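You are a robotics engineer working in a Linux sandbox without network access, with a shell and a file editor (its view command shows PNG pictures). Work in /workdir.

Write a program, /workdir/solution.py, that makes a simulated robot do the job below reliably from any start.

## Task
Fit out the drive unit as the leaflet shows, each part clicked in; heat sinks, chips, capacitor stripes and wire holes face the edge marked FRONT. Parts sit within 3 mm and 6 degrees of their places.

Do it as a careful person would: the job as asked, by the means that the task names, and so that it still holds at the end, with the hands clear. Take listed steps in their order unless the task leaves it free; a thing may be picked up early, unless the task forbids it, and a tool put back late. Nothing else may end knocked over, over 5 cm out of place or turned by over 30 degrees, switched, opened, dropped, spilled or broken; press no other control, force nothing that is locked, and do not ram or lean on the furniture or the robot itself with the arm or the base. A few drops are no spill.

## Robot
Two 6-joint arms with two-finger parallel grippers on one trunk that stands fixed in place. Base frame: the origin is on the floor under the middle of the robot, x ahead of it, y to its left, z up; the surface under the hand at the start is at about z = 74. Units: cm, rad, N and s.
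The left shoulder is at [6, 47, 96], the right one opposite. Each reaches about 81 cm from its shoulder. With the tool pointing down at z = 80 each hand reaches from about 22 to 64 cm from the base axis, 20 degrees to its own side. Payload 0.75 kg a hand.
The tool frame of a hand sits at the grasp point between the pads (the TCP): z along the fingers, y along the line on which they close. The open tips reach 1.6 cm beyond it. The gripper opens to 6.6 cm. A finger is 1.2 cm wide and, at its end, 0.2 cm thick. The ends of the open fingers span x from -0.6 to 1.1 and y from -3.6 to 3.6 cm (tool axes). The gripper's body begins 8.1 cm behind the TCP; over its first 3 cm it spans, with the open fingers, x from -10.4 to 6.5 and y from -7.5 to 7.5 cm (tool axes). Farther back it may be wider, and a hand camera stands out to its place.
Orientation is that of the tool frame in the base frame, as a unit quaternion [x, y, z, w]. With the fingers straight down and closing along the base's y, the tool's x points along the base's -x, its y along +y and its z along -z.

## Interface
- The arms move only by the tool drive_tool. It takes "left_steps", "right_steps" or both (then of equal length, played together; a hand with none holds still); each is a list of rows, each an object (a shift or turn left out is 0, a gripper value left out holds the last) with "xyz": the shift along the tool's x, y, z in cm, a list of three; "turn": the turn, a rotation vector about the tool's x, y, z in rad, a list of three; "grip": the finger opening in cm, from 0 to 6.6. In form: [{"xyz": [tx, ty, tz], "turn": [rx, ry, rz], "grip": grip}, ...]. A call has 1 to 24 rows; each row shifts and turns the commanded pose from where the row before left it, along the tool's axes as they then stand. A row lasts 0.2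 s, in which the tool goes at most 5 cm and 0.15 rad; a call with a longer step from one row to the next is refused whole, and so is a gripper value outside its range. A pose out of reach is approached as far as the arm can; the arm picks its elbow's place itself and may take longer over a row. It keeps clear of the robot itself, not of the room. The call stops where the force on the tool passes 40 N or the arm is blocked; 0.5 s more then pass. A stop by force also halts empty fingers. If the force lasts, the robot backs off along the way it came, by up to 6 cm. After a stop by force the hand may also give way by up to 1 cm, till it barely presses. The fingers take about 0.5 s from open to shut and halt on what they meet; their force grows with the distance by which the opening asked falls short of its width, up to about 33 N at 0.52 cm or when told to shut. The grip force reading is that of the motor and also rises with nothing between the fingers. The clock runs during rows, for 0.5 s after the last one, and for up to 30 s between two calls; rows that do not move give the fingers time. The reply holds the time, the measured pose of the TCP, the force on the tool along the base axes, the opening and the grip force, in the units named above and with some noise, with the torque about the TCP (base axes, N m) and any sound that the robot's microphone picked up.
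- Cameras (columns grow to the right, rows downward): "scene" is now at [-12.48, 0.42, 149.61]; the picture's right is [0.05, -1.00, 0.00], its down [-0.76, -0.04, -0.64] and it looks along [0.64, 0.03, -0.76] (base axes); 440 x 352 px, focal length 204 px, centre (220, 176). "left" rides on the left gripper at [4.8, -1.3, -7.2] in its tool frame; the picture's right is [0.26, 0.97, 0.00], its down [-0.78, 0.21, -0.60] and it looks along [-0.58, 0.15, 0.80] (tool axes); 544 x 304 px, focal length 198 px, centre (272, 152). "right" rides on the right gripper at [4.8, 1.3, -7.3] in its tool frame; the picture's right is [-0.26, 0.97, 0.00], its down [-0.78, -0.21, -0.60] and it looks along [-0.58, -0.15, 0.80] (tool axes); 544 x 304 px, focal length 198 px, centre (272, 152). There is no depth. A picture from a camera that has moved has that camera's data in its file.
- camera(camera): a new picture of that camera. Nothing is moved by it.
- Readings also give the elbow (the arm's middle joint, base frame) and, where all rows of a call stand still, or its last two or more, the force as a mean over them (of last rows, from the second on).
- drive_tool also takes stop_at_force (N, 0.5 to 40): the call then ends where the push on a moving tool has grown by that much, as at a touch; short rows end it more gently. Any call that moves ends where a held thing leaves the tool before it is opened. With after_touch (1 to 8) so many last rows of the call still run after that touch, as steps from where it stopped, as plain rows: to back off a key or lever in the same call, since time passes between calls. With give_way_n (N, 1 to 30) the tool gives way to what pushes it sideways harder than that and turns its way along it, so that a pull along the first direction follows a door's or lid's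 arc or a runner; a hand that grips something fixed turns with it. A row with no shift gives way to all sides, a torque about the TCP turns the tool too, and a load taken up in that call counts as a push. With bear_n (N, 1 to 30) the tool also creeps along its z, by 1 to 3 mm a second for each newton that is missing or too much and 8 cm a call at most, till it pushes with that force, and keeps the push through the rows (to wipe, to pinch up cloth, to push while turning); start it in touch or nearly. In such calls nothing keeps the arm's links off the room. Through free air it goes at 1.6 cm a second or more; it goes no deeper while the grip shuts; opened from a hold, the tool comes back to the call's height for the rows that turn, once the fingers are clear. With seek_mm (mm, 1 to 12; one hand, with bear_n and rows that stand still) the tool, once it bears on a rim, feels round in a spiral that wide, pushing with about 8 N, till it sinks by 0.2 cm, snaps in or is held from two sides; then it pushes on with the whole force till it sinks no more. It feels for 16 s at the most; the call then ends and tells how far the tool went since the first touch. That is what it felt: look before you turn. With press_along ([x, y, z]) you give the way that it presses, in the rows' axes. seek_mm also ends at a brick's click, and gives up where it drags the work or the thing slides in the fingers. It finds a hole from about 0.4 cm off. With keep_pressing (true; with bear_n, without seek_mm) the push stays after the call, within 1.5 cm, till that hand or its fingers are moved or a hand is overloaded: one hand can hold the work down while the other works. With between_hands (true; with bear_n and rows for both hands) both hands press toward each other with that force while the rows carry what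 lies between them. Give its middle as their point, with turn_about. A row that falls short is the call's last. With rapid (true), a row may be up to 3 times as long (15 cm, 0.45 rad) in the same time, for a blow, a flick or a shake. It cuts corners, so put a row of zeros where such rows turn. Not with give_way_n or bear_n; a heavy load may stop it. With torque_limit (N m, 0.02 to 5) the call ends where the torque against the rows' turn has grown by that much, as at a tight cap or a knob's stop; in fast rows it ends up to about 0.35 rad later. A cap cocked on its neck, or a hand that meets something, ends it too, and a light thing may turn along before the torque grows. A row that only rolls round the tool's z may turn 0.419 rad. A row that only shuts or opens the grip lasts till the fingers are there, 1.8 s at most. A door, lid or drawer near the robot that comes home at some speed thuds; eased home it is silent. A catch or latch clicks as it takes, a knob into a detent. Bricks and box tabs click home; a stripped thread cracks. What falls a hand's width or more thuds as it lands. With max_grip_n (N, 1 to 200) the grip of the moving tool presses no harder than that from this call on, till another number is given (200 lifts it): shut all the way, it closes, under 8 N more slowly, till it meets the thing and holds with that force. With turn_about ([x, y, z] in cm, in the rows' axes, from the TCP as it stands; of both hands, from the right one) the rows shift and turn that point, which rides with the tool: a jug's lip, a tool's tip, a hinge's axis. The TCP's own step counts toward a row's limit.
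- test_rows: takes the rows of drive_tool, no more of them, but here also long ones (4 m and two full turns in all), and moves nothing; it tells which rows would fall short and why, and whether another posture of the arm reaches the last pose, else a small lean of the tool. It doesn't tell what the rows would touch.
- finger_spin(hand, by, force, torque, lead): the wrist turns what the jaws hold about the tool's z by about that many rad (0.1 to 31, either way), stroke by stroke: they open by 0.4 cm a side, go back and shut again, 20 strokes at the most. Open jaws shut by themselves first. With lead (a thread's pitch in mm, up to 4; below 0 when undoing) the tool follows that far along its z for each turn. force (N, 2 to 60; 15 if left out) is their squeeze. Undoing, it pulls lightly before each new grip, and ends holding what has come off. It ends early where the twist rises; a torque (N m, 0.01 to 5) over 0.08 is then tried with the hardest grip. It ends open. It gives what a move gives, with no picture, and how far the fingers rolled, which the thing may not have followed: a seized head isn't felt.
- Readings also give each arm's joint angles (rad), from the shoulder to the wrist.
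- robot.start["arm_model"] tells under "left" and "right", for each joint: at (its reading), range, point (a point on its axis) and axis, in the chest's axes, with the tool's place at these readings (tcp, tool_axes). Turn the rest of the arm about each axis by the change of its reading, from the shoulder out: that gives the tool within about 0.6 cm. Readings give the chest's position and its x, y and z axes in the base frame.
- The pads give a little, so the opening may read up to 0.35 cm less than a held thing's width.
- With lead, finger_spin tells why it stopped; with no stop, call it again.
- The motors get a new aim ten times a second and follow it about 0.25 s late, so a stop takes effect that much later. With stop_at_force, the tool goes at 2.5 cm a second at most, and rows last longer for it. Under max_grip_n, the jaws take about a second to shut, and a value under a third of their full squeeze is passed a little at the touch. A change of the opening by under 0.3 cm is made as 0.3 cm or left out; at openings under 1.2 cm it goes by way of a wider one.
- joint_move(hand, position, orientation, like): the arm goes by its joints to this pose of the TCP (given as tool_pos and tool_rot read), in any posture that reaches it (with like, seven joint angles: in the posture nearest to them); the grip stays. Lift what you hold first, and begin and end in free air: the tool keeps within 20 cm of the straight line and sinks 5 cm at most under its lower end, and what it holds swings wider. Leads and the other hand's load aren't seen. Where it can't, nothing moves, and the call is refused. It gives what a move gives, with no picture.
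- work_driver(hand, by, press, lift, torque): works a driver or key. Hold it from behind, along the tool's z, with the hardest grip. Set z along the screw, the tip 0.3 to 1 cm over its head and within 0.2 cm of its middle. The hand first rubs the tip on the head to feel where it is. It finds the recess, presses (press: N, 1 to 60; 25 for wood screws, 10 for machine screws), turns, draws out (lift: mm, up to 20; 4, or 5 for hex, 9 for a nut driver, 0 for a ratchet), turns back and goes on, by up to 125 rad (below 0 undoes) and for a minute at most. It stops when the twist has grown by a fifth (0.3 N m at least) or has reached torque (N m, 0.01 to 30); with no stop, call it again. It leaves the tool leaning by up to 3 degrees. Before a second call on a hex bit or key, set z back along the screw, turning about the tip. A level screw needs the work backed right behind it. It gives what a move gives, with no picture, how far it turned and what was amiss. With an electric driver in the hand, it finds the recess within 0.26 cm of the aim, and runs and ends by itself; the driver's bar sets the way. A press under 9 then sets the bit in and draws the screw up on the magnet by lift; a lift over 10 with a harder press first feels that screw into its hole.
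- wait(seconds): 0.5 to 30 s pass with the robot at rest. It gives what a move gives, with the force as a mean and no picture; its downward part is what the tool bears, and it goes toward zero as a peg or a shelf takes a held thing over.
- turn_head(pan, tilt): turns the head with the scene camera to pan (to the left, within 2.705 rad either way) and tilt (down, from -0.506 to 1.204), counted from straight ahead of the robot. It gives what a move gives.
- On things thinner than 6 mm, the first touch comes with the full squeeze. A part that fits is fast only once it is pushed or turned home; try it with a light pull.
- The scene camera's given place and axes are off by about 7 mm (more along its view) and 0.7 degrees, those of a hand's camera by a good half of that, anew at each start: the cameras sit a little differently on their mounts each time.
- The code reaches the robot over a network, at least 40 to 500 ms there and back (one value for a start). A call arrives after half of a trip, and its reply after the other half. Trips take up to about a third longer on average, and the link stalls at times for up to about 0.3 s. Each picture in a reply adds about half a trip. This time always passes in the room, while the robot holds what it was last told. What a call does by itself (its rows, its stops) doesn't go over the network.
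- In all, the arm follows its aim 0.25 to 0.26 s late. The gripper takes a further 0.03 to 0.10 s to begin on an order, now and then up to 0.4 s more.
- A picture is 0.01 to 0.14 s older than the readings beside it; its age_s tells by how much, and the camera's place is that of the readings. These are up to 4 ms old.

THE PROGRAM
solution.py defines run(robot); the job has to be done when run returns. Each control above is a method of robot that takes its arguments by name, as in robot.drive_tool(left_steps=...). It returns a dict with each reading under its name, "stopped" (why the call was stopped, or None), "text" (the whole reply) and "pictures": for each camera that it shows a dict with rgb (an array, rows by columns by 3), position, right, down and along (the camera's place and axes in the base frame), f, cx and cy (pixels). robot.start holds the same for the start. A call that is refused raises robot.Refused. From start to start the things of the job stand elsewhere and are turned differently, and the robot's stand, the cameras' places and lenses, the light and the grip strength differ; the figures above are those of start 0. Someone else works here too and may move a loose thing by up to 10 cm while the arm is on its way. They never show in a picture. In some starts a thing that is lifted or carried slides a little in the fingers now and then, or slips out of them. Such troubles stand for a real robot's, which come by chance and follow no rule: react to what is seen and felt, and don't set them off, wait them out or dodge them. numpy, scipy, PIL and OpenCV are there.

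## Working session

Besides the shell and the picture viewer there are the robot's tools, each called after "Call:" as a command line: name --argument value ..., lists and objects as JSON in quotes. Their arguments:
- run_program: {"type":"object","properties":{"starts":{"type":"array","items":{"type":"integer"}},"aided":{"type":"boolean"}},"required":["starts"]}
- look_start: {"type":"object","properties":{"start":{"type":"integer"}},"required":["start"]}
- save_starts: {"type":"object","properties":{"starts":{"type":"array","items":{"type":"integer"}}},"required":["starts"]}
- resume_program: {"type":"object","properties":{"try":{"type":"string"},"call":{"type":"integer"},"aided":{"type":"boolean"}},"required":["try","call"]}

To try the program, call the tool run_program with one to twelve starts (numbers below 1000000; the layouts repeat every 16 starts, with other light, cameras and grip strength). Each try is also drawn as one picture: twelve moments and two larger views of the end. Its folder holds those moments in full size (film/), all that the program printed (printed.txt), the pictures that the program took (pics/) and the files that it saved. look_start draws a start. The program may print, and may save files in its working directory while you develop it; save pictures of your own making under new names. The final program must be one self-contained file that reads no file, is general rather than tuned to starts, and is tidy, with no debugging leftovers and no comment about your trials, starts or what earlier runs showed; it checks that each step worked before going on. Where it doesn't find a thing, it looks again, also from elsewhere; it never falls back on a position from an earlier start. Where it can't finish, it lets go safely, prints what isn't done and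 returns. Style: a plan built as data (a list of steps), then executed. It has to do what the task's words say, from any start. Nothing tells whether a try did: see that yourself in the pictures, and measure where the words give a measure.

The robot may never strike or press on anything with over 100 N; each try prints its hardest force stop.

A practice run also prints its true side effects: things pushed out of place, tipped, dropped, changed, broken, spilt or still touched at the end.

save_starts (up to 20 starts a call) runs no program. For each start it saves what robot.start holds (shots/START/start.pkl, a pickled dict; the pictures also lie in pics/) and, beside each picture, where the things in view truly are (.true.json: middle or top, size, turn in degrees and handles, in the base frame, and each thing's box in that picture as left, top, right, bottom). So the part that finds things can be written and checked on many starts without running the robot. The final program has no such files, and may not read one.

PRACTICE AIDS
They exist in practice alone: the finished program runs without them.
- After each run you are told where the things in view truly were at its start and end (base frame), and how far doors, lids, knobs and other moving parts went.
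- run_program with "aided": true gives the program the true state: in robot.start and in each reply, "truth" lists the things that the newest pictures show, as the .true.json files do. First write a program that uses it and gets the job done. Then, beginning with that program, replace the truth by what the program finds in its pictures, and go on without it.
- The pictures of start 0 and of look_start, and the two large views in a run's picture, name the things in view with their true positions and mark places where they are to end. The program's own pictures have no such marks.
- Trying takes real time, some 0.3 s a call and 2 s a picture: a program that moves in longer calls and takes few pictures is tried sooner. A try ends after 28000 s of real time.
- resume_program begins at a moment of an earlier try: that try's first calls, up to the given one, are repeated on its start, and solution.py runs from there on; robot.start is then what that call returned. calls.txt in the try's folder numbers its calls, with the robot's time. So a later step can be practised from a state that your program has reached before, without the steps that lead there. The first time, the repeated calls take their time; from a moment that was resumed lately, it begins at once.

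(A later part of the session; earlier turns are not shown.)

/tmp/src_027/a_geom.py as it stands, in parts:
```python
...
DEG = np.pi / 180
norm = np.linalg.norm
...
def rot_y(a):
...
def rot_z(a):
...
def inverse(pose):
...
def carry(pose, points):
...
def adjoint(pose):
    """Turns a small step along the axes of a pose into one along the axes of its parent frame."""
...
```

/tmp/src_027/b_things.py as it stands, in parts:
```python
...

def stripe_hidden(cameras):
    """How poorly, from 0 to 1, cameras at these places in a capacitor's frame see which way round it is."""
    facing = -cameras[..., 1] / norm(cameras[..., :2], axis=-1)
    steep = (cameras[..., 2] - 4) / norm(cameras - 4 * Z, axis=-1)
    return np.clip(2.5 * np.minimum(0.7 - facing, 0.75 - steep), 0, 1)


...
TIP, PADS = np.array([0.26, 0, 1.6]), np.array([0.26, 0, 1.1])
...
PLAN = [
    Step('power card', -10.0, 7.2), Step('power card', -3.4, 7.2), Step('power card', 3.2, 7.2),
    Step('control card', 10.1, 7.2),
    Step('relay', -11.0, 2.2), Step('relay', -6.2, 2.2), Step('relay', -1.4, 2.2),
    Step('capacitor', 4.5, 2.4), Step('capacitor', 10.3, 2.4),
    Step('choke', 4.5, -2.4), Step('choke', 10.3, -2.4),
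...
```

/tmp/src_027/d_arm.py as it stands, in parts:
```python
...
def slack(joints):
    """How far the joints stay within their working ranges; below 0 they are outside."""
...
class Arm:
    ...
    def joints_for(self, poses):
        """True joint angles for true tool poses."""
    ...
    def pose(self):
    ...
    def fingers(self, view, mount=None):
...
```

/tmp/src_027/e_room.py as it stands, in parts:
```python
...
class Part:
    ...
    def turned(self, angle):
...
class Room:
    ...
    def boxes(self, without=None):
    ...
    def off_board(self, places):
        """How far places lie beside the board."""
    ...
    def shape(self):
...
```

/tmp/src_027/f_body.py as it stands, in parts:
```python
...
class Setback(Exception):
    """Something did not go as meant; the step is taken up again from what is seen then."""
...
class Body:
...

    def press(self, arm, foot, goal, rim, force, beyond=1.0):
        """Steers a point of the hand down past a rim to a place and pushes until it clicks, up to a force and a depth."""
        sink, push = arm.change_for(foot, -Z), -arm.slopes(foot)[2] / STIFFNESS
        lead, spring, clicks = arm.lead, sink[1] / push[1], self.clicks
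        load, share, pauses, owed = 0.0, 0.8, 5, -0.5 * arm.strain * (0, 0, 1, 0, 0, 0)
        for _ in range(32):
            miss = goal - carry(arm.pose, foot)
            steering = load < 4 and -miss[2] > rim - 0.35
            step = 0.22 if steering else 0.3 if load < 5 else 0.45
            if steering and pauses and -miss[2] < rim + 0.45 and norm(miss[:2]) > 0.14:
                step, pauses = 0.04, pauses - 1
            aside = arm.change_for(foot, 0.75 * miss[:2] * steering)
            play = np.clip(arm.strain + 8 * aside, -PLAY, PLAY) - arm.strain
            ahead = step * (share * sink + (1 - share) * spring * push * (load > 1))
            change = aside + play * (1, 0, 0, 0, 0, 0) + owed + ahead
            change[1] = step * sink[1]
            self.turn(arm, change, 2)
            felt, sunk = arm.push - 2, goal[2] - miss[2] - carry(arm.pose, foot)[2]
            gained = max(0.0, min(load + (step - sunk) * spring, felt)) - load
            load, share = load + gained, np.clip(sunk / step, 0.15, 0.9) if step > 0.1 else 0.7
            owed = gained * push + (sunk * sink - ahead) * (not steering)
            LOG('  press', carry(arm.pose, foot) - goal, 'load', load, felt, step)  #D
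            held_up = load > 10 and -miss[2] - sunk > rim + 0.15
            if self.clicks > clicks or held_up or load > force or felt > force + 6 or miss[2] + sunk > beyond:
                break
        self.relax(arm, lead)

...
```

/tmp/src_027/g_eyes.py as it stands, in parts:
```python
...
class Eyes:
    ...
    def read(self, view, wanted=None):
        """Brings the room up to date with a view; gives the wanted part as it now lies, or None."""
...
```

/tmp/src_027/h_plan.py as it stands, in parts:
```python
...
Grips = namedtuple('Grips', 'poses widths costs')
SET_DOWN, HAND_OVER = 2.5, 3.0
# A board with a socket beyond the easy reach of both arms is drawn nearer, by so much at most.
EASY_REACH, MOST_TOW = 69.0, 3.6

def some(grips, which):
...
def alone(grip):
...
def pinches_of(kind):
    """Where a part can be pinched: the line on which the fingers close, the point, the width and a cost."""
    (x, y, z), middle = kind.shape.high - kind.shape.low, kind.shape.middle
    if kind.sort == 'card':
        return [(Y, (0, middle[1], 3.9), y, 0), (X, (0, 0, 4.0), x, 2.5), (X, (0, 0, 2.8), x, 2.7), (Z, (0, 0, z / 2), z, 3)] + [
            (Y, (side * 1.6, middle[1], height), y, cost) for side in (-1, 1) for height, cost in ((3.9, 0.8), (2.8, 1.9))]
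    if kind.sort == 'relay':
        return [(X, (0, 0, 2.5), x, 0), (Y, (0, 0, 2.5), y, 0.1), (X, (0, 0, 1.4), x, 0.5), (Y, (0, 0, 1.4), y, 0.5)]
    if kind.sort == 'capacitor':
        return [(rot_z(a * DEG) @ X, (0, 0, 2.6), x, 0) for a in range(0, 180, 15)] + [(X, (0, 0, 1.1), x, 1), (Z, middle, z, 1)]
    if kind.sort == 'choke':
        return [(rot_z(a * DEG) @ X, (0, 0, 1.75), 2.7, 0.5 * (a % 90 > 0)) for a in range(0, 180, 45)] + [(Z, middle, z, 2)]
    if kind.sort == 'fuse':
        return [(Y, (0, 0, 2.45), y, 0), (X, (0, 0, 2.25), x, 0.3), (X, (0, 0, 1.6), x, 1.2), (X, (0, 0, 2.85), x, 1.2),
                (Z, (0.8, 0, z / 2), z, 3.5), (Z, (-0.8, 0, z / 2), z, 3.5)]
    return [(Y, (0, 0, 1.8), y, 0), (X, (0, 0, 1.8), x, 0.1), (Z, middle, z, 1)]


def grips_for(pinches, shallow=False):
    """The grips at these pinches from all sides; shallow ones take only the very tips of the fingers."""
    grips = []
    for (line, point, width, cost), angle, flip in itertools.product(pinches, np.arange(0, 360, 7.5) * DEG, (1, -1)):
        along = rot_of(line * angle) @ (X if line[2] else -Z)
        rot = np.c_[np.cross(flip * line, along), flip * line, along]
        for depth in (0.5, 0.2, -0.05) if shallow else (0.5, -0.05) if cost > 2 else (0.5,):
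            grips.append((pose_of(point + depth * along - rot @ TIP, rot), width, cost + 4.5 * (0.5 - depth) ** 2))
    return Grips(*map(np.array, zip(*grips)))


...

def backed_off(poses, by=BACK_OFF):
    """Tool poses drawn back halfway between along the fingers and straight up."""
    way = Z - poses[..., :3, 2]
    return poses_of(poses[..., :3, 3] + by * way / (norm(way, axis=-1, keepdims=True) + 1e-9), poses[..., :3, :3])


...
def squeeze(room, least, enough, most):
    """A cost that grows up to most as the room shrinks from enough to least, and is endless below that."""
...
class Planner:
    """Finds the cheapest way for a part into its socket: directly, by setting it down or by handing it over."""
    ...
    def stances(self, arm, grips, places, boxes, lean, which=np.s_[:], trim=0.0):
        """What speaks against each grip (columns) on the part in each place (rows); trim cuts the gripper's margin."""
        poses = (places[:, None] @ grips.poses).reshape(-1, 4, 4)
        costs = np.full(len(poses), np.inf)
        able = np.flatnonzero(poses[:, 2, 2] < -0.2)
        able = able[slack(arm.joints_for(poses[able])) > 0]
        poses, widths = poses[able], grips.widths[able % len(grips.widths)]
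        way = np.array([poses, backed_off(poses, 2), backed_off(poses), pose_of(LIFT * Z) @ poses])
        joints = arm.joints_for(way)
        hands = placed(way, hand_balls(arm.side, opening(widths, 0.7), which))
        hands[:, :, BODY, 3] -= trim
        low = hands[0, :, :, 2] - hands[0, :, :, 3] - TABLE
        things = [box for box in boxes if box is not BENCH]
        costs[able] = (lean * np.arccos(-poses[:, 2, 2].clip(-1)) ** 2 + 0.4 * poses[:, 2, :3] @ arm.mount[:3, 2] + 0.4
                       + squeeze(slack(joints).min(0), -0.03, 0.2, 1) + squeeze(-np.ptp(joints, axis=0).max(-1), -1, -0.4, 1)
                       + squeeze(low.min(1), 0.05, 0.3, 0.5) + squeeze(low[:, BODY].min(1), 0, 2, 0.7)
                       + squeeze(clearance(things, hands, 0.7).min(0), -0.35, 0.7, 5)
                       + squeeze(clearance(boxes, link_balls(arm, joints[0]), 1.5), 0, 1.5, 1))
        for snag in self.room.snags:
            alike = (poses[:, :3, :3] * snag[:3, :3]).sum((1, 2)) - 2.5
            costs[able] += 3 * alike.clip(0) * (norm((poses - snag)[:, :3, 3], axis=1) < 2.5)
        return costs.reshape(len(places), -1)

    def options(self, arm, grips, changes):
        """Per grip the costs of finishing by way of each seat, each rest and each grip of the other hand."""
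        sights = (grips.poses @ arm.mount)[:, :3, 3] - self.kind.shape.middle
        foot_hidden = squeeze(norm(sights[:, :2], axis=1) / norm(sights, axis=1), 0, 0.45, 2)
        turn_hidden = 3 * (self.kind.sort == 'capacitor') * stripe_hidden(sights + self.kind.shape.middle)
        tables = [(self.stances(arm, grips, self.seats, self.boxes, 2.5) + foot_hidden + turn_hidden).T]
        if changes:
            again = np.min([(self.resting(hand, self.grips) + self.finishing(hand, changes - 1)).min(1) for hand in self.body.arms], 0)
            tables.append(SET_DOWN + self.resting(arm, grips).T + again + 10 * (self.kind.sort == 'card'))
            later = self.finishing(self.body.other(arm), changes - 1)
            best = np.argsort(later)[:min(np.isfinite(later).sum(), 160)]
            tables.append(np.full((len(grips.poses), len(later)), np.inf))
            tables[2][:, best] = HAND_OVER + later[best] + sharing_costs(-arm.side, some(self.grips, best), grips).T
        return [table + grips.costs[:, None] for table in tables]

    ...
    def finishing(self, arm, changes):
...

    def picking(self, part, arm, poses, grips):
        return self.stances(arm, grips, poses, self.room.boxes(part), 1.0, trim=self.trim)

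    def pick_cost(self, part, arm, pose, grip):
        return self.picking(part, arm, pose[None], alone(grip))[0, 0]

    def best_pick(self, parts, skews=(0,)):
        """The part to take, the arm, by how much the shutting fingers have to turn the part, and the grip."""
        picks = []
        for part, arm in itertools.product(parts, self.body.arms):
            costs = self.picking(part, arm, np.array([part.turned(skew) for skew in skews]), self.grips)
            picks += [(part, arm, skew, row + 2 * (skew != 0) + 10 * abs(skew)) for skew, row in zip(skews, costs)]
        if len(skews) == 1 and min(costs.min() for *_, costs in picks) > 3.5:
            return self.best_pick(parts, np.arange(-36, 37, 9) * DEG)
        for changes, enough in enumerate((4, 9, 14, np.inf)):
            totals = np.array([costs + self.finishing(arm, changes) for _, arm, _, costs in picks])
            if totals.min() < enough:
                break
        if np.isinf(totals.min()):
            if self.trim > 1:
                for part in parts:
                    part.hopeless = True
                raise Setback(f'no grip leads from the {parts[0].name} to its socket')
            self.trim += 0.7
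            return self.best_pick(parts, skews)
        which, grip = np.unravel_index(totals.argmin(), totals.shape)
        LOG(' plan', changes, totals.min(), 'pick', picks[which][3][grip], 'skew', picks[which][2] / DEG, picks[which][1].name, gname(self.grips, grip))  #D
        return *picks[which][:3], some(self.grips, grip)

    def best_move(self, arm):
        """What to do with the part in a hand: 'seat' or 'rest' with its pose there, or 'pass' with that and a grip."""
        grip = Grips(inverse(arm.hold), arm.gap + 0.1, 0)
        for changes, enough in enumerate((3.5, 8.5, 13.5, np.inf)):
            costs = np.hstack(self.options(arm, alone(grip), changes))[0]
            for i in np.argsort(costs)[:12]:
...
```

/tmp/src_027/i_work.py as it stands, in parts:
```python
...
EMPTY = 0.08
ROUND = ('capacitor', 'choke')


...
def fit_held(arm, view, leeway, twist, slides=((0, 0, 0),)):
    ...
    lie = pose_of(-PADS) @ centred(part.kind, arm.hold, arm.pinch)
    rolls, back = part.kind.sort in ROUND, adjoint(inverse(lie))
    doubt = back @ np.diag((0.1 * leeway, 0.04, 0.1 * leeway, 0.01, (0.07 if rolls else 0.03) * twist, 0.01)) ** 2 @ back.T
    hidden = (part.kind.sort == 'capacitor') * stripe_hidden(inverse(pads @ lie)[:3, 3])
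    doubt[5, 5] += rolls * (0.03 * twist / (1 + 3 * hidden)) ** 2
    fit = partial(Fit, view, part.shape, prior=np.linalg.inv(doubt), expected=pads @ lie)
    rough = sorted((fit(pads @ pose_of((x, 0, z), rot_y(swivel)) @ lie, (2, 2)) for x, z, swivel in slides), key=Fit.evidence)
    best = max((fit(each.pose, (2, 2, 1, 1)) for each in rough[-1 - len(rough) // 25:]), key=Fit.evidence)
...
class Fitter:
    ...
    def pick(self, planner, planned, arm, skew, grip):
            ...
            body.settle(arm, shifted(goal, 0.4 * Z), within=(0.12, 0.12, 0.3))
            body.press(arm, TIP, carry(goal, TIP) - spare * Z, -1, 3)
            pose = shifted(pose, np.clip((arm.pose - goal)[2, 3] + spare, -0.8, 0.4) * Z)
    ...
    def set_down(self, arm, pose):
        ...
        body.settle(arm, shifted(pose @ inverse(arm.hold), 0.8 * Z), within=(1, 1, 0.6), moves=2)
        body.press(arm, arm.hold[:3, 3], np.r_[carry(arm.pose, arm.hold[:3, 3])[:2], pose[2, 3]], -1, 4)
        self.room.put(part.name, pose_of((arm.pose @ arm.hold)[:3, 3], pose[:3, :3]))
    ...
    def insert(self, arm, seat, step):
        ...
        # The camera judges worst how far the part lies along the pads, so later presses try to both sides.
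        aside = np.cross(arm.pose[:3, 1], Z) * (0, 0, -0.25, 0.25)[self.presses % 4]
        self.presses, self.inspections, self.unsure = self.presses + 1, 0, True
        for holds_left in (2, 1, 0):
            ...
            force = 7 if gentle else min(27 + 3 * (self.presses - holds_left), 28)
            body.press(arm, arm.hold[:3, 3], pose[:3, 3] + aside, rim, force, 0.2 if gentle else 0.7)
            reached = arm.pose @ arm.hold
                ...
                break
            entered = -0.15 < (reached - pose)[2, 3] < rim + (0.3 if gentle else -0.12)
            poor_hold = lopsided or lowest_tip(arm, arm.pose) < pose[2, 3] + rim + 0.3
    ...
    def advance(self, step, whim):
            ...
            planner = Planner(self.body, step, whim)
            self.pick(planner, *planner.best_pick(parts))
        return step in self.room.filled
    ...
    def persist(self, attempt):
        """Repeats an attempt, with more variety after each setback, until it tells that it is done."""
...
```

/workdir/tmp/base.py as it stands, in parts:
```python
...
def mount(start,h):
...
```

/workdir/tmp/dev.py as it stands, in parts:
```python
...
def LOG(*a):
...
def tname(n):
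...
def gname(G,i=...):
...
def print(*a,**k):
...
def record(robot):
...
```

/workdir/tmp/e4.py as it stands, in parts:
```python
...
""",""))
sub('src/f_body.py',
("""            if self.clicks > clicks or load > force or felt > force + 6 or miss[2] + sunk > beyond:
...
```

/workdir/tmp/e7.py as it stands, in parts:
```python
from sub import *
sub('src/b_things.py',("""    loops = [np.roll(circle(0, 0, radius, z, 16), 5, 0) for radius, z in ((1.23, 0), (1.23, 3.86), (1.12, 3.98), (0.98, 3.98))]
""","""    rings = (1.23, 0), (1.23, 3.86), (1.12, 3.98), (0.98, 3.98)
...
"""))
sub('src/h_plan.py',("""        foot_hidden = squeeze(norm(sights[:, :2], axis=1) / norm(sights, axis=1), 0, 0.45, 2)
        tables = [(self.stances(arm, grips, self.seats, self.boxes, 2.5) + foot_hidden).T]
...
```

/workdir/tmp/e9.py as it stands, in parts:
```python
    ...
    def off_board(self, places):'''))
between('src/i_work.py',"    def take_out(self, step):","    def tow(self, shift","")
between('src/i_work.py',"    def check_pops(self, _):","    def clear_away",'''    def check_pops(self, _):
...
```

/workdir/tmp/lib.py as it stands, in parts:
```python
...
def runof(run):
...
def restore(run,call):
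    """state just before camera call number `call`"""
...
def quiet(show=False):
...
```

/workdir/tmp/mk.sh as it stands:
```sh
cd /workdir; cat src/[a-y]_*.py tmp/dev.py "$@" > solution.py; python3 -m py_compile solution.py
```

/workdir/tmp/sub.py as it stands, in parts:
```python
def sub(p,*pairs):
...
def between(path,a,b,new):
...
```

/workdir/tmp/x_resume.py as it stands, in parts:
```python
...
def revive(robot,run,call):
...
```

```bash
cd /workdir && cat tmp/f8.py; cat tmp/sub.py; cat src/a_geom.py | head -30
```

```text
exec(open('/workdir/tmp/lib.py').read())
quiet()
rng=np.random.default_rng(1)
name=sys.argv[1];sort=KINDS[name].sort
P=[]
for s in range(16):
    d=layout(s);pc=[t for t in d if t['name']=='control card'][0]['centre']
    P+=[np.array(t['centre'][:2])-(pc[0],pc[1]*(sort in('fuse','relay'))) for t in d if t['name'].endswith(sort)]
out=[]
for s in range(64,76):
    run=f'022_start{s}';fake,S=runof(run);F=restore(run,sorted(S)[14]+1)
    d=layout(s%16);pc=[t for t in d if t['name']=='control card'][0]['centre']
    k=[i for i,x in enumerate(PLAN) if x.part==name][0];step=PLAN[k]
    F.room.filled=tuple(PLAN[:k]);done={x.part for x in PLAN[:k+1]}
    base=[p for p in F.room.parts if p.name not in done];F.room.parts=list(base)
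    for a in F.body.arms:a.part=None
    pl=Planner(F.body,step);n=0
    while n<int(sys.argv[2]):
        xy=P[rng.integers(len(P))]+(pc[0],pc[1]*(sort in('fuse','relay')))+rng.normal(0,2.5,2)
        sh=KINDS[name].shape;rot=rot_z(rng.uniform(0,6.28))@(FACES[2] if sort=='fuse' else FACES[0])
        pose=pose_of((*xy,TABLE-((sh.quads-sh.middle)@rot[2]).min())-rot@sh.middle,rot)
        F.room.parts=list(base)
        h=F.room.heights(carry(pose,part_balls(sh)[:,:3]))
        if np.ptp(h)>.01 or h[0]>75.5 or (h[0]>74.1 and rng.random()<.8):continue
        pose=shifted(pose,(h[0]-TABLE)*Z)
        if clearance([b for p in base for b in boxes_of(p.kind,p.pose)]+F.room.leaflet,placed(pose,part_balls(sh)))<.5:continue
        part=F.room.lying(name,pose);part.rivals=[part];F.room.parts.append(part);n+=1
        pl.trim=0;info=[]
        LOG=lambda *a:info.append(a)
        try:pl.best_pick([part]);r=(info[-1][2],info[-1][4],pl.trim)
        except Setback:r=(99,99,9)
        far=min(norm(xy-a.shoulder[:2]) for a in F.body.arms)
        out.append((s,*xy,far,*r,clearance([b for b in F.room.supports() if b is not BENCH],placed(pose,part_balls(sh))),pose))
pickle.dump(out,open(f'/workdir/tmp/feas_{sort}.pkl','wb'))
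A=np.array([o[:-1] for o in out])
print(name,len(A),'total>8,12,inf',[(A[:,4]>x).mean().round(3) for x in (8,12,50)],'pick>3.5,5',[(A[:,5]>x).mean().round(3) for x in (3.5,5)],'trim',(A[:,6]>0).mean())
print(A[(A[:,4]>12)|(A[:,5]>5)|(A[:,6]>0)].round(1))
def sub(p,*pairs):
    s=open('/workdir/'+p).read()
    for a,b in pairs:
        assert a in s,(p,a)
        s=s.replace(a,b)
    open('/workdir/'+p,'w').write(s)

def between(path,a,b,new):
    s=open(path).read();i=s.index(a);j=s.index(b,i) if b else len(s);open(path,'w').write(s[:i]+new+s[j:])
"""Fits out the drive unit: finds each part, brings it to its socket and clicks it in."""
import itertools
import re
from collections import Counter, namedtuple
from contextlib import suppress
from copy import copy
from functools import cached_property, lru_cache, partial

import cv2
import numpy as np
from scipy import sparse
from scipy.spatial.distance import cdist
from scipy.spatial.transform import Rotation

cv2.setNumThreads(1)

# ---------------------------------------------------------------- geometry (cm, rad; poses are 4 x 4)

X, Y, Z = np.eye(3)
DEG = np.pi / 180
norm = np.linalg.norm


def rot_x(a):
    c, s = np.cos(a), np.sin(a)
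    return np.array([[1, 0, 0], [0, c, -s], [0, s, c]])


def rot_y(a):
    c, s = np.cos(a), np.sin(a)
```

```bash
cd /workdir && PYTHONPATH=tmp python3 - <<'E'
from sub import *
sub('src/h_plan.py',
("def grips_for(pinches, shallow=False):","def grips_for(pinches, shallow=False, every=7.5):"),
("np.arange(0, 360, 7.5) * DEG, (1, -1))","np.arange(0, 360, every) * DEG, (1, -1))"),
('''def backed_off(''','''def scant_grips(part):
    """More grips on a part as it lies, also with the very tips of the fingers, and as high up as its sides are even."""
    up = part.pose[2, :3]
    top = (part.shape.corners @ up).max() - 0.65 if part.kind.sort not in ROUND or up[2] > 0.9 else -np.inf
    return grips_for([(line, point + up * max(top - up @ point, 0), width, cost)
                      for line, point, width, cost in pinches_of(part.kind) if abs(line @ up) < 0.5], True, 3.75)


def backed_off('''),
("SET_DOWN, HAND_OVER = 2.5, 3.0\n","SET_DOWN, HAND_OVER = 2.5, 3.0\nROUND = ('capacitor', 'choke')\n"),
("able = able[slack(arm.joints_for(poses[able])) > 0]","able = able[slack(arm.joints_for(poses[able])) > -0.012 * trim]"))
sub('src/i_work.py',("ROUND = ('capacitor', 'choke')\n",""))
between('src/h_plan.py','    def best_pick(','    def best_move(','''    def picks(self, part, grips, skews):
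        """For each arm and each turn that the shutting fingers give a part, what speaks against each grip."""
        return [(part, arm, skew, costs + 2 * (skew != 0) + 10 * abs(skew)) for arm in self.body.arms for skew in skews
                for costs in self.picking(part, arm, part.turned(skew)[None], grips)]

    def plain_pick(self, parts, skews=(0,)):
        """The pick from which the way to the socket is cheapest."""
        picks = [pick for part in parts for pick in self.picks(part, self.grips, skews)]
        if len(skews) == 1 and min(costs.min() for *_, costs in picks) > 3.5:
            return self.plain_pick(parts, np.arange(-36, 37, 9) * DEG)
        for changes, enough in enumerate((4, 9, 14, np.inf)):
            totals = np.array([costs + self.finishing(arm, changes) for _, arm, _, costs in picks])
            if totals.min() < enough:
                which, grip = np.unravel_index(totals.argmin(), totals.shape)
                LOG(' plan', changes, totals.min(), 'pick', picks[which][3][grip], 'skew', picks[which][2] / DEG, picks[which][1].name, gname(self.grips, grip))  #D
                return Pick(picks[which][3][grip], *picks[which][:3], some(self.grips, grip))
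        return Pick(np.inf, None, None, None, None)

    def scant_picks(self, part):
        """Picks for a part that is hard to get at; they need only get it to a free spot."""
        grips = scant_grips(part)
        skews = [0] if part.kind.sort == 'capacitor' and part.pose[2, 2] > 0.9 else np.arange(-36, 37, 6) * DEG
        for *pick, costs in self.picks(part, grips, skews):
            yield Pick((costs + grips.costs).min() + 2, *pick, some(grips, (costs + grips.costs).argmin()))

    def best_pick(self, parts):
        pick = self.plain_pick(parts)
        for trim, enough in ((0, 5), (0.7, np.inf), (1.4, np.inf)):
            if pick.cost >= enough:
                self.trim = trim
                pick = min(pick, *itertools.chain(*map(self.scant_picks, parts)), key=lambda pick: pick.cost)
                LOG(' scant', trim, pick.cost, 'pick', pick.cost, 'skew', pick.skew and pick.skew / DEG, pick.arm and (pick.arm.name, gname(pick.grip)))  #D
        if np.isinf(pick.cost):
            for part in parts:
                part.hopeless = True
            raise Setback(f'no hand gets at the {parts[0].name}')
        return pick

''')
sub('src/h_plan.py',("SET_DOWN, HAND_OVER = 2.5, 3.0\n","# The skew is the turn that the shutting fingers give the part.\nPick = namedtuple('Pick', 'cost part arm skew grip')\nSET_DOWN, HAND_OVER = 2.5, 3.0\n"),
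('"""For each arm and each turn that the shutting fingers give a part, what speaks against each grip."""','"""For each arm and each skew, what speaks against each grip on a part."""'))
sub('src/i_work.py',("self.pick(planner, *planner.best_pick(parts))","self.pick(planner, *planner.best_pick(parts)[1:])"))
E
cat > tmp/k8.py <<'E'
exec(open('/workdir/tmp/lib.py').read())
quiet(True)
run,n,name=sys.argv[1],int(sys.argv[2]),sys.argv[3]
F=restore(run,n);step=[s for s in PLAN if s.part==name and s not in F.room.filled][0];pl=Planner(F.body,step)
t=time.time();p=pl.best_pick([p for p in F.room.parts if p.name==name]);print(time.time()-t,p.arm.joints_for(p.part.turned(p.skew)@p.grip.poses))
E
python3 tmp/k8.py 027_start84 572 choke;python3 tmp/k8.py 027_start84 563 choke; grep -n "look at\|no grip" runs/027_start89/log.txt | tail -5
```

```text
 scant 0 inf pick inf skew None None
 scant 0.7 18.38 pick 18.38 skew 36.0 ('right', 'close[1. 0. 0.] along[ 0.   -0.71 -0.71] tip[0.  0.  1.8]')
4.466710805892944 [ 0.58  1.39  0.55  0.25  0.43 -0.34]
 plan 1 7.54 pick 6.4 skew -18.0 right close[-1.  0.  0.] along[ 0.    0.5  -0.87] tip[0.  0.2 1.3]
 scant 0 3.46 pick 3.46 skew 0.0 ('right', 'close[ 0. -1.  0.] along[ 0.32  0.   -0.95] tip[0.1 0.  1.6]')
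2.1466987133026123 [ 0.59  1.38  0.41 -0.18  1.08 -2.56]
763:689 1174  look at [ 44.86 -31.93  75.5 ] 0
813:732 1246  look at [42.6  -0.69 75.5 ] 0
816:734 1248  look at [43.15  0.86 77.9 ] 1
819:737 1257  look at [42.87 -7.18 78.9 ] 0
822:742 1269  look at [ 48.77 -25.64  75.5 ] 0
```

```bash
cd /workdir && PYTHONPATH=tmp python3 - <<'E'
from sub import *
between('src/h_plan.py','def scant_grips(','def backed_off(','''def stands_round(part):
    """Whether a part is round and upright, so that the shutting fingers do not turn it."""
    return part.kind.sort in ROUND and part.pose[2, 2] > 0.9


def scant_grips(part):
    """More grips on a part as it lies, also with the very tips of the fingers, and as high up as its sides are even."""
    up, spins = part.pose[2, :3], (-7, 0, 7) if stands_round(part) else (0,)
    top = (part.shape.corners @ up).max() - 0.65 if stands_round(part) or part.kind.sort not in ROUND else -np.inf
    return grips_for([(rot_z(spin * DEG) @ line, point + up * max(top - up @ point, 0), width, cost) for spin in spins
                      for line, point, width, cost in pinches_of(part.kind) if abs(line @ up) < 0.5], True, 3.75)


''')
sub('src/h_plan.py',("0.5 * (a % 90 > 0)) for a in range(0, 180, 45)]","0.5 * (a % 90 > 0)) for a in np.arange(0, 180, 22.5)]"),
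('''        return [(part, arm, skew, costs + 2 * (skew != 0) + 10 * abs(skew)) for arm in self.body.arms for skew in skews
                for costs in self.picking(part, arm, part.turned(skew)[None], grips)]
''','''        return [(part, arm, skew, self.picking(part, arm, part.turned(skew), grips) + 2 * (skew != 0) + 10 * abs(skew))
                for arm in self.body.arms for skew in ([0] if stands_round(part) else skews)]
'''),
('''    def picking(self, part, arm, poses, grips):
        return self.stances(arm, grips, poses, self.room.boxes(part), 1.0, trim=self.trim)
''','''    def picking(self, part, arm, pose, grips):
        return self.stances(arm, grips, pose[None], self.room.boxes(part), 1.0, trim=self.trim)[0]
'''),("self.picking(part, arm, pose[None], alone(grip))[0, 0]","self.picking(part, arm, pose, alone(grip))[0]"),
('''        skews = [0] if part.kind.sort == 'capacitor' and part.pose[2, 2] > 0.9 else np.arange(-36, 37, 6) * DEG
        for *pick, costs in self.picks(part, grips, skews):''','''        for *pick, costs in self.picks(part, grips, np.arange(-36, 37, 6) * DEG):'''))
sub('tmp/f8.py',("try:pl.best_pick([part]);r=(info[-1][2],info[-1][4],pl.trim)","try:p=pl.best_pick([part]);r=(info[0][2] if info[0][0]==' plan' else 40,p.cost,pl.trim)"))
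E
python3 tmp/k8.py 027_start84 572 choke; (python3 tmp/f8.py choke 12 > tmp/o1.txt &  python3 tmp/f8.py '3-way terminal block' 12 > tmp/o2.txt; wait); cat tmp/o1.txt tmp/o2.txt
```

```text
 scant 0 inf pick inf skew None None
 scant 0.7 inf pick inf skew None None
 scant 1.4 5.71 pick 5.71 skew 0 ('right', 'close[0.8 0.6 0. ] along[ 0.44 -0.56 -0.71] tip[0.  0.  1.8]')
9.034220695495605 [ 0.57  1.39  0.54  0.31  0.45 -0.42]
choke 144 total>8,12,inf [np.float64(0.014), np.float64(0.014), np.float64(0.0)] pick>3.5,5 [np.float64(0.021), np.float64(0.014)] trim 0.006944444444444444
[[68.  61.9 -6.9 68.8 40.   7.9  0.   3. ]
 [68.  61.9 -3.2 71.  40.   6.4  1.4  3. ]]
3-way terminal block 144 total>8,12,inf [np.float64(0.021), np.float64(0.007), np.float64(0.007)] pick>3.5,5 [np.float64(0.035), np.float64(0.014)] trim 0.006944444444444444
[[ 71.   17.9 -30.4  20.4  99.   99.    9.    3. ]
 [ 74.   65.8 -11.   69.8   8.4   5.2   0.    3. ]]
```

```bash
cd /workdir && cat tmp/x_resume.py tmp/x_pop.py; sed -n 565,574p runs/027_start84/calls.txt | cut -c1-120; PYTHONPATH=tmp python3 - <<'E'
from sub import *
sub('src/b_things.py',('''def stripe_hidden(''','''def foot_hidden(shape, cameras):
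    """How poorly, from 0 to 1, cameras at these places in a part's frame see how it leans."""
    sights = cameras - shape.middle
    return np.clip(1 - norm(sights[..., :2], axis=-1) / norm(sights, axis=-1) / 0.45, 0, 1)


def stripe_hidden('''))
sub('src/h_plan.py',('''        sights = (grips.poses @ arm.mount)[:, :3, 3] - self.kind.shape.middle
        foot_hidden = squeeze(norm(sights[:, :2], axis=1) / norm(sights, axis=1), 0, 0.45, 2)
        turn_hidden = 3 * (self.kind.sort == 'capacitor') * stripe_hidden(sights + self.kind.shape.middle)
        tables = [(self.stances(arm, grips, self.seats, self.boxes, 2.5) + foot_hidden + turn_hidden).T]
''','''        cameras = (grips.poses @ arm.mount)[:, :3, 3]
        hidden = 2 * foot_hidden(self.kind.shape, cameras) ** 2
        if self.kind.sort == 'capacitor':
            hidden = 2 * hidden + 2.5 * stripe_hidden(cameras)
        tables = [(self.stances(arm, grips, self.seats, self.boxes, 2.5) + hidden).T]
'''))
E
cat > tmp/k9.py <<'E'
# drift of the firm hold fit in swivel, by part sort and by the angle between the line of sight and the part's axis
exec(open('/workdir/tmp/lib.py').read())
quiet()
out=[]
for run in sorted(glob.glob('runs/027_*')):
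    run=run[5:];fake,S=runof(run)
    for n in sorted(S):
        if n+1>=len(fake.R):continue
        F=restore(run,n+1);arm=F.arm
        if not arm.part:continue
        T=fake.R[n+1][2]['truth'];p=arm.pose@arm.hold;m=carry(p,arm.part.shape.middle)
        if p[2,2]<.98 or F.room.off_board(m)>0 or m[2]>83:continue
        c=[t for t in T if tname(t['name'])==arm.part.name and norm(t['centre']-m)<2.5]
        if c:
            cam=carry(inverse(arm.hold),arm.mount[:3,3]);out.append((arm.part.kind.sort,float(foot_hidden(arm.part.shape,cam)),c[0]['tilt'],np.degrees(np.arccos(p[2,2]))))
for s in sorted({o[0] for o in out}):
    A=np.array([o[1:] for o in out if o[0]==s])
    print(s,'seen',np.bincount(A[A[:,0]<.1,1].astype(int)),'hidden',[(round(a,1),int(b)) for a,b,_ in A[A[:,0]>=.1].tolist()])
E
python3 tmp/k9.py
```

```text
def load(p):
    f=open(p,'rb');o=[]
    while True:
        try:o.append(pickle.load(f))
        except (EOFError,pickle.UnpicklingError):return o
def thaw(t):
    if t[0]=='Part':
        d={k:thaw(v) for k,v in t[1].items()};p=Part(d['name'],d['pose'],d['info']);p.__dict__.update(d)
        for r in t[2]:
            q=p
            if r:q=Part(*r[:3]);q.score=r[3]
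            p.rivals.append(q)
        return p
    if t[0] in('Box','Step'):return globals()[t[0]](*t[1])
    if t[0] in('list','tuple'):return (list if t[0]=='list' else tuple)(thaw(x) for x in t[1])
    return t[1]
def revive(robot,run,call):
    F=Fitter(robot);S=dict(load(f'/workdir/runs/{run}/snap.pkl'))
    for o,d in zip((F.eyes,F.body,F.room,*F.body.arms),S[call-1]):o.__dict__.update({k:thaw(v) for k,v in d.items()})
    F.body.note(robot.start);F.eyes.hints=[]
    r=F.body.play(F.body.arms[0],[dict(xyz=[0,0,-0.25])]*4+[dict(xyz=[0,0,0.25])]*4,stop_at_force=0.5);LOG(r['stopped'])
    F.clicked=list(F.room.filled)
    return F
def run(robot):
    robot=record(robot);f=revive(robot,'021_start63',288)
    f.body.pops=[carry(f.room.board,(7.5,7.2,8))]
    f.persist(f.check_pops)
    for _ in range(1):
        step = next((step for step in PLAN if step not in f.room.filled), None);LOG('STEP',step)
        f.persist(partial(f.advance,step))
    LOG('END')
565 864.1 s drive_tool
566 864.3 s camera
567 867.6 s drive_tool
568 867.8 s camera
569 872.5 s drive_tool
570 872.7 s camera
571 879.9 s drive_tool
572 880.0 s camera
573 883.4 s drive_tool
574 883.6 s camera
block seen [2 5 4 1] hidden [(0.6, 0), (0.5, 1), (0.3, 2), (0.8, 1)]
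capacitor seen [ 9 12] hidden [(0.2, 0), (0.2, 1), (0.1, 5), (0.1, 0), (0.5, 2), (0.5, 7), (0.1, 2), (0.7, 6), (0.7, 6), (0.7, 4), (0.5, 2), (0.7, 3), (0.7, 3), (0.7, 2), (0.1, 1)]
card seen [12  7  2] hidden [(0.3, 1), (0.6, 0), (0.2, 2), (0.4, 1), (0.1, 1), (0.4, 2), (0.5, 1), (0.2, 0), (0.3, 1), (0.3, 1), (0.4, 2), (0.2, 1), (0.1, 1), (0.3, 1), (0.3, 1), (0.3, 1), (0.3, 1), (0.4, 1), (0.5, 2), (0.3, 1), (0.3, 1), (0.3, 0), (0.2, 1), (0.3, 1), (0.3, 0), (0.2, 0), (0.3, 3)]
choke seen [ 4 13  2] hidden [(0.2, 0), (0.4, 0), (0.2, 0), (0.1, 1)]
fuse seen [ 1  8 11  4  1] hidden [(0.4, 0), (0.3, 1), (0.3, 0), (0.4, 0), (0.3, 1), (0.3, 1), (0.3, 2), (0.2, 1)]
relay seen [ 9 12  3] hidden [(0.4, 1), (0.1, 1), (0.4, 1), (0.4, 0), (0.2, 1), (0.3, 1), (0.2, 1), (0.2, 1), (0.5, 1), (0.5, 0), (0.3, 0), (0.5, 1), (0.5, 1), (0.5, 0), (0.7, 0), (0.5, 1), (0.6, 1)]
```

```bash
cd /workdir && PYTHONPATH=tmp python3 - <<'E'
from sub import *
sub('src/i_work.py',('''    rolls, back = part.kind.sort in ROUND, adjoint(inverse(lie))
    doubt = back @ np.diag((0.1 * leeway, 0.04, 0.1 * leeway, 0.01, (0.07 if rolls else 0.03) * twist, 0.01)) ** 2 @ back.T
    hidden = (part.kind.sort == 'capacitor') * stripe_hidden(inverse(pads @ lie)[:3, 3])
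    doubt[5, 5] += rolls * (0.03 * twist / (1 + 3 * hidden)) ** 2
''','''    back, camera = adjoint(inverse(lie)), inverse(pads @ lie)[:3, 3]
    swivel, roll = (0.07, 0.03) if part.kind.sort in ROUND else (0.03, 0)
    if part.kind.sort == 'capacitor':
        swivel, roll = swivel / (1 + 15 * foot_hidden(part.shape, camera)), roll / (1 + 3 * stripe_hidden(camera))
    doubt = back @ np.diag((0.1 * leeway, 0.04, 0.1 * leeway, 0.01, swivel * twist, 0.01)) ** 2 @ back.T
    doubt[5, 5] += (roll * twist) ** 2
'''),("rot_y(swivel)) @ lie, (2, 2)) for x, z, swivel in slides)","rot_y(angle)) @ lie, (2, 2)) for x, z, angle in slides)"),
('''        aside = np.cross(arm.pose[:3, 1], Z) * (0, 0, -0.25, 0.25)[self.presses % 4]
''','''        ahead, across = arm.pose[:3, 2] * (1, 1, 0), np.cross(arm.pose[:3, 1], Z)
        aside = (0.08 * ahead, 0.3 * ahead, -0.25 * across, 0.25 * across)[self.presses % 4]
        # A capacitor that is pushed hard on to the rim swivels in the fingers.
        free = rim + (-0.3 if step.part == 'capacitor' and self.presses < 4 else 0.15)
'''),("body.press(arm, arm.hold[:3, 3], pose[:3, 3] + aside, rim, force, 0.2 if gentle else 0.7)","body.press(arm, arm.hold[:3, 3], pose[:3, 3] + aside, force, 0.2 if gentle else 0.7, rim, free)"),
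("entered = -0.15 < (reached - pose)[2, 3] < rim + (0.3 if gentle else -0.12)","entered = -0.15 < (reached - pose)[2, 3] < free + (0.15 if gentle else -0.27)"),
("carry(goal, TIP) - spare * Z, -1, 3)","carry(goal, TIP) - spare * Z, 3)"),("pose[2, 3]], -1, 4)","pose[2, 3]], 4)"))
sub('src/f_body.py',('''    def press(self, arm, foot, goal, rim, force, beyond=1.0):
        """Steers a point of the hand down past a rim to a place and pushes until it clicks, up to a force and a depth."""
''','''    def press(self, arm, foot, goal, force, beyond=1.0, rim=-1.0, free=np.inf):
        """Steers a point of the hand down past a rim to a goal and pushes until it clicks, up to a force and a depth.

        It gives up where it is held up above the height down to which the way should be free.
        """
'''),("held_up = load > 10 and -miss[2] - sunk > rim + 0.15","held_up = load > 9 and -miss[2] - sunk > free"))
E
grep -n "\.press(" src/*.py | cut -c1-170
cat > tmp/x_84.py <<'E'
def run(robot):
    robot=record(robot);f=revive(robot,'027_start84',572)
    for p in f.room.parts:p.hopeless=False
    f.eyes.lost=[]
    for _ in range(1):
        step = next((step for step in PLAN if step not in f.room.filled), None);LOG('STEP',step)
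        f.persist(partial(f.advance,step))
    LOG('END')
E
sh tmp/mk.sh tmp/x_resume.py tmp/x_84.py
```

```text
src/i_work.py:173:            body.press(arm, TIP, carry(goal, TIP) - spare * Z, 3)
src/i_work.py:190:        body.press(arm, arm.hold[:3, 3], np.r_[carry(arm.pose, arm.hold[:3, 3])[:2], pose[2, 3]], 4)
src/i_work.py:252:            body.press(arm, arm.hold[:3, 3], pose[:3, 3] + aside, force, 0.2 if gentle else 0.7, rim, free)
```

Call:
resume_program --try "027_start84" --call 571 --aided true

```text
start 84: the program ran to its end; ended at 938 s after 35 calls; force stops 0; side effects: none; picture: runs/028_start84/film.png
truly, at the start (base frame, cm): drive unit middle [47.6, -7.6, 76.0], turned -87.0 degrees; power card middle [57.5, 32.0, 77.0], turned -90.0 degrees; power card middle [57.5, 25.0, 77.0], turned -90.0 degrees; power card middle [57.5, 18.0, 77.0], turned -90.0 degrees; control card middle [52.0, 22.0, 77.0], turned -90.0 degrees; relay middle [33.4, 18.2, 75.8], turned 2.0 degrees; relay middle [45.9, 44.1, 75.8], turned 42.0 degrees; relay middle [65.0, 22.3, 75.8], turned -167.0 degrees; capacitor middle [51.8, -30.8, 76.0], turned 36.0 degrees; capacitor middle [57.2, -27.1, 76.0], turned -85.0 degrees; choke middle [62.2, -12.8, 75.2], turned -85.0 degrees; choke middle [61.9, -44.2, 75.2], turned 144.0 degrees; blue fuse middle [32.2, -1.6, 74.4], turned 109.0 degrees; red fuse middle [54.7, 11.7, 74.7], turned 65.0 degrees; three-way terminal block middle [71.6, -27.9, 75.3], turned -156.0 degrees; five-way terminal block middle [40.6, -34.4, 75.3], turned -46.0 degrees
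truly, at the end (base frame, cm): drive unit middle [47.6, -7.6, 76.0], turned -87.0 degrees; power card middle [53.9, -3.8, 79.3], turned -86.0 degrees; power card middle [54.2, -10.6, 79.3], turned -88.0 degrees; power card middle [53.6, 2.7, 79.3], turned -87.0 degrees; control card middle [54.9, -17.3, 79.2], turned -88.0 degrees; relay middle [49.3, -1.3, 78.4], turned 92.0 degrees; relay middle [49.0, 3.5, 78.5], turned -88.0 degrees; relay middle [49.5, -6.1, 78.4], turned -86.0 degrees; capacitor middle [50.0, -12.0, 78.7], turned -87.0 degrees; capacitor middle [50.3, -17.8, 78.7], turned -87.0 degrees; choke middle [45.5, -18.0, 77.9], turned -177.0 degrees; blue fuse middle [32.2, -1.6, 74.4], turned 109.0 degrees; red fuse middle [54.7, 11.7, 74.7], turned 65.0 degrees; three-way terminal block middle [71.6, -27.9, 75.3], turned -156.0 degrees; five-way terminal block middle [40.6, -34.4, 75.3], turned -46.0 degrees; two-way terminal block middle [34.3, -41.1, 75.3], turned -37.0 degrees
```

```bash
cd /workdir && sh tmp/mk.sh && cp -r src /tmp/src_029 && cat runs/01[58]_*/log.txt runs/02[127]_*/log.txt | grep SETBACK | sed -E 's/^[0-9]+ [0-9]+ SETBACK //; s/(power card|control card|relay|capacitor|choke|(blue|red|yellow) fuse|[0-9]-way terminal block)/P/; s/[0-9.]+/N/g' | cut -c1-90 | sort | uniq -c | sort -rn; grep -l "left the" runs/0[12]*/log.txt; grep -h "left the" runs/0[12]*/log.txt | cut -c1-200 | head
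```

```text
     53 the P may have slid
     52 the P did not click in
     20 no grip leads from the P to its socket
     17 the P is not where it was
     13 the fingers missed the P
     11 the drive unit is not where it was
     10 the left camera does not make out the drive unit
      7 the left hand does not make out the P
      6 stopped in row N (left hand): the force on the tool passed its limit at N N (the readings 
      4 no grip on it leads to its socket
      3 the right hand does not make out the P
      3 the drive unit is not in sight
      2 the right arm fell short
      1 the right hand missed the P
      1 the right hand does not get to its place
      1 the left hand missed the P
      1 the left hand does not get to its place
      1 stopped in row N (right hand): the force on the tool passed its limit at N N (the readings
      1 stopped in row N (left hand): the held thing left the tool; the commanded pose is now the 
runs/011_start12/log.txt
runs/014_start7/log.txt
runs/019_start47/log.txt
runs/022_start69/log.txt
139 302 SETBACK the power card left the fingers
254 562 SETBACK the power card left the fingers
524 1062    << ['the right tool went since the first touch: [-0.25, -0.36, -1.74]', 'stopped in row 2 (right hand): the held thing left the tool; the commanded pose is now the measured one']
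527 1065 SETBACK the power card left the fingers
956 1875 SETBACK the red fuse left the fingers
455 733    << ['stopped in row 5 (left hand): the held thing left the tool; the commanded pose is now the measured one']
455 733 SETBACK stopped in row 5 (left hand): the held thing left the tool; the commanded pose is now the measured one
694 985    << ['heard: thud', 'stopped in row 7 (left hand): the held thing left the tool; the commanded pose is now the measured one']
694 985 SETBACK stopped in row 7 (left hand): the held thing left the tool; the commanded pose is now the measured one
```

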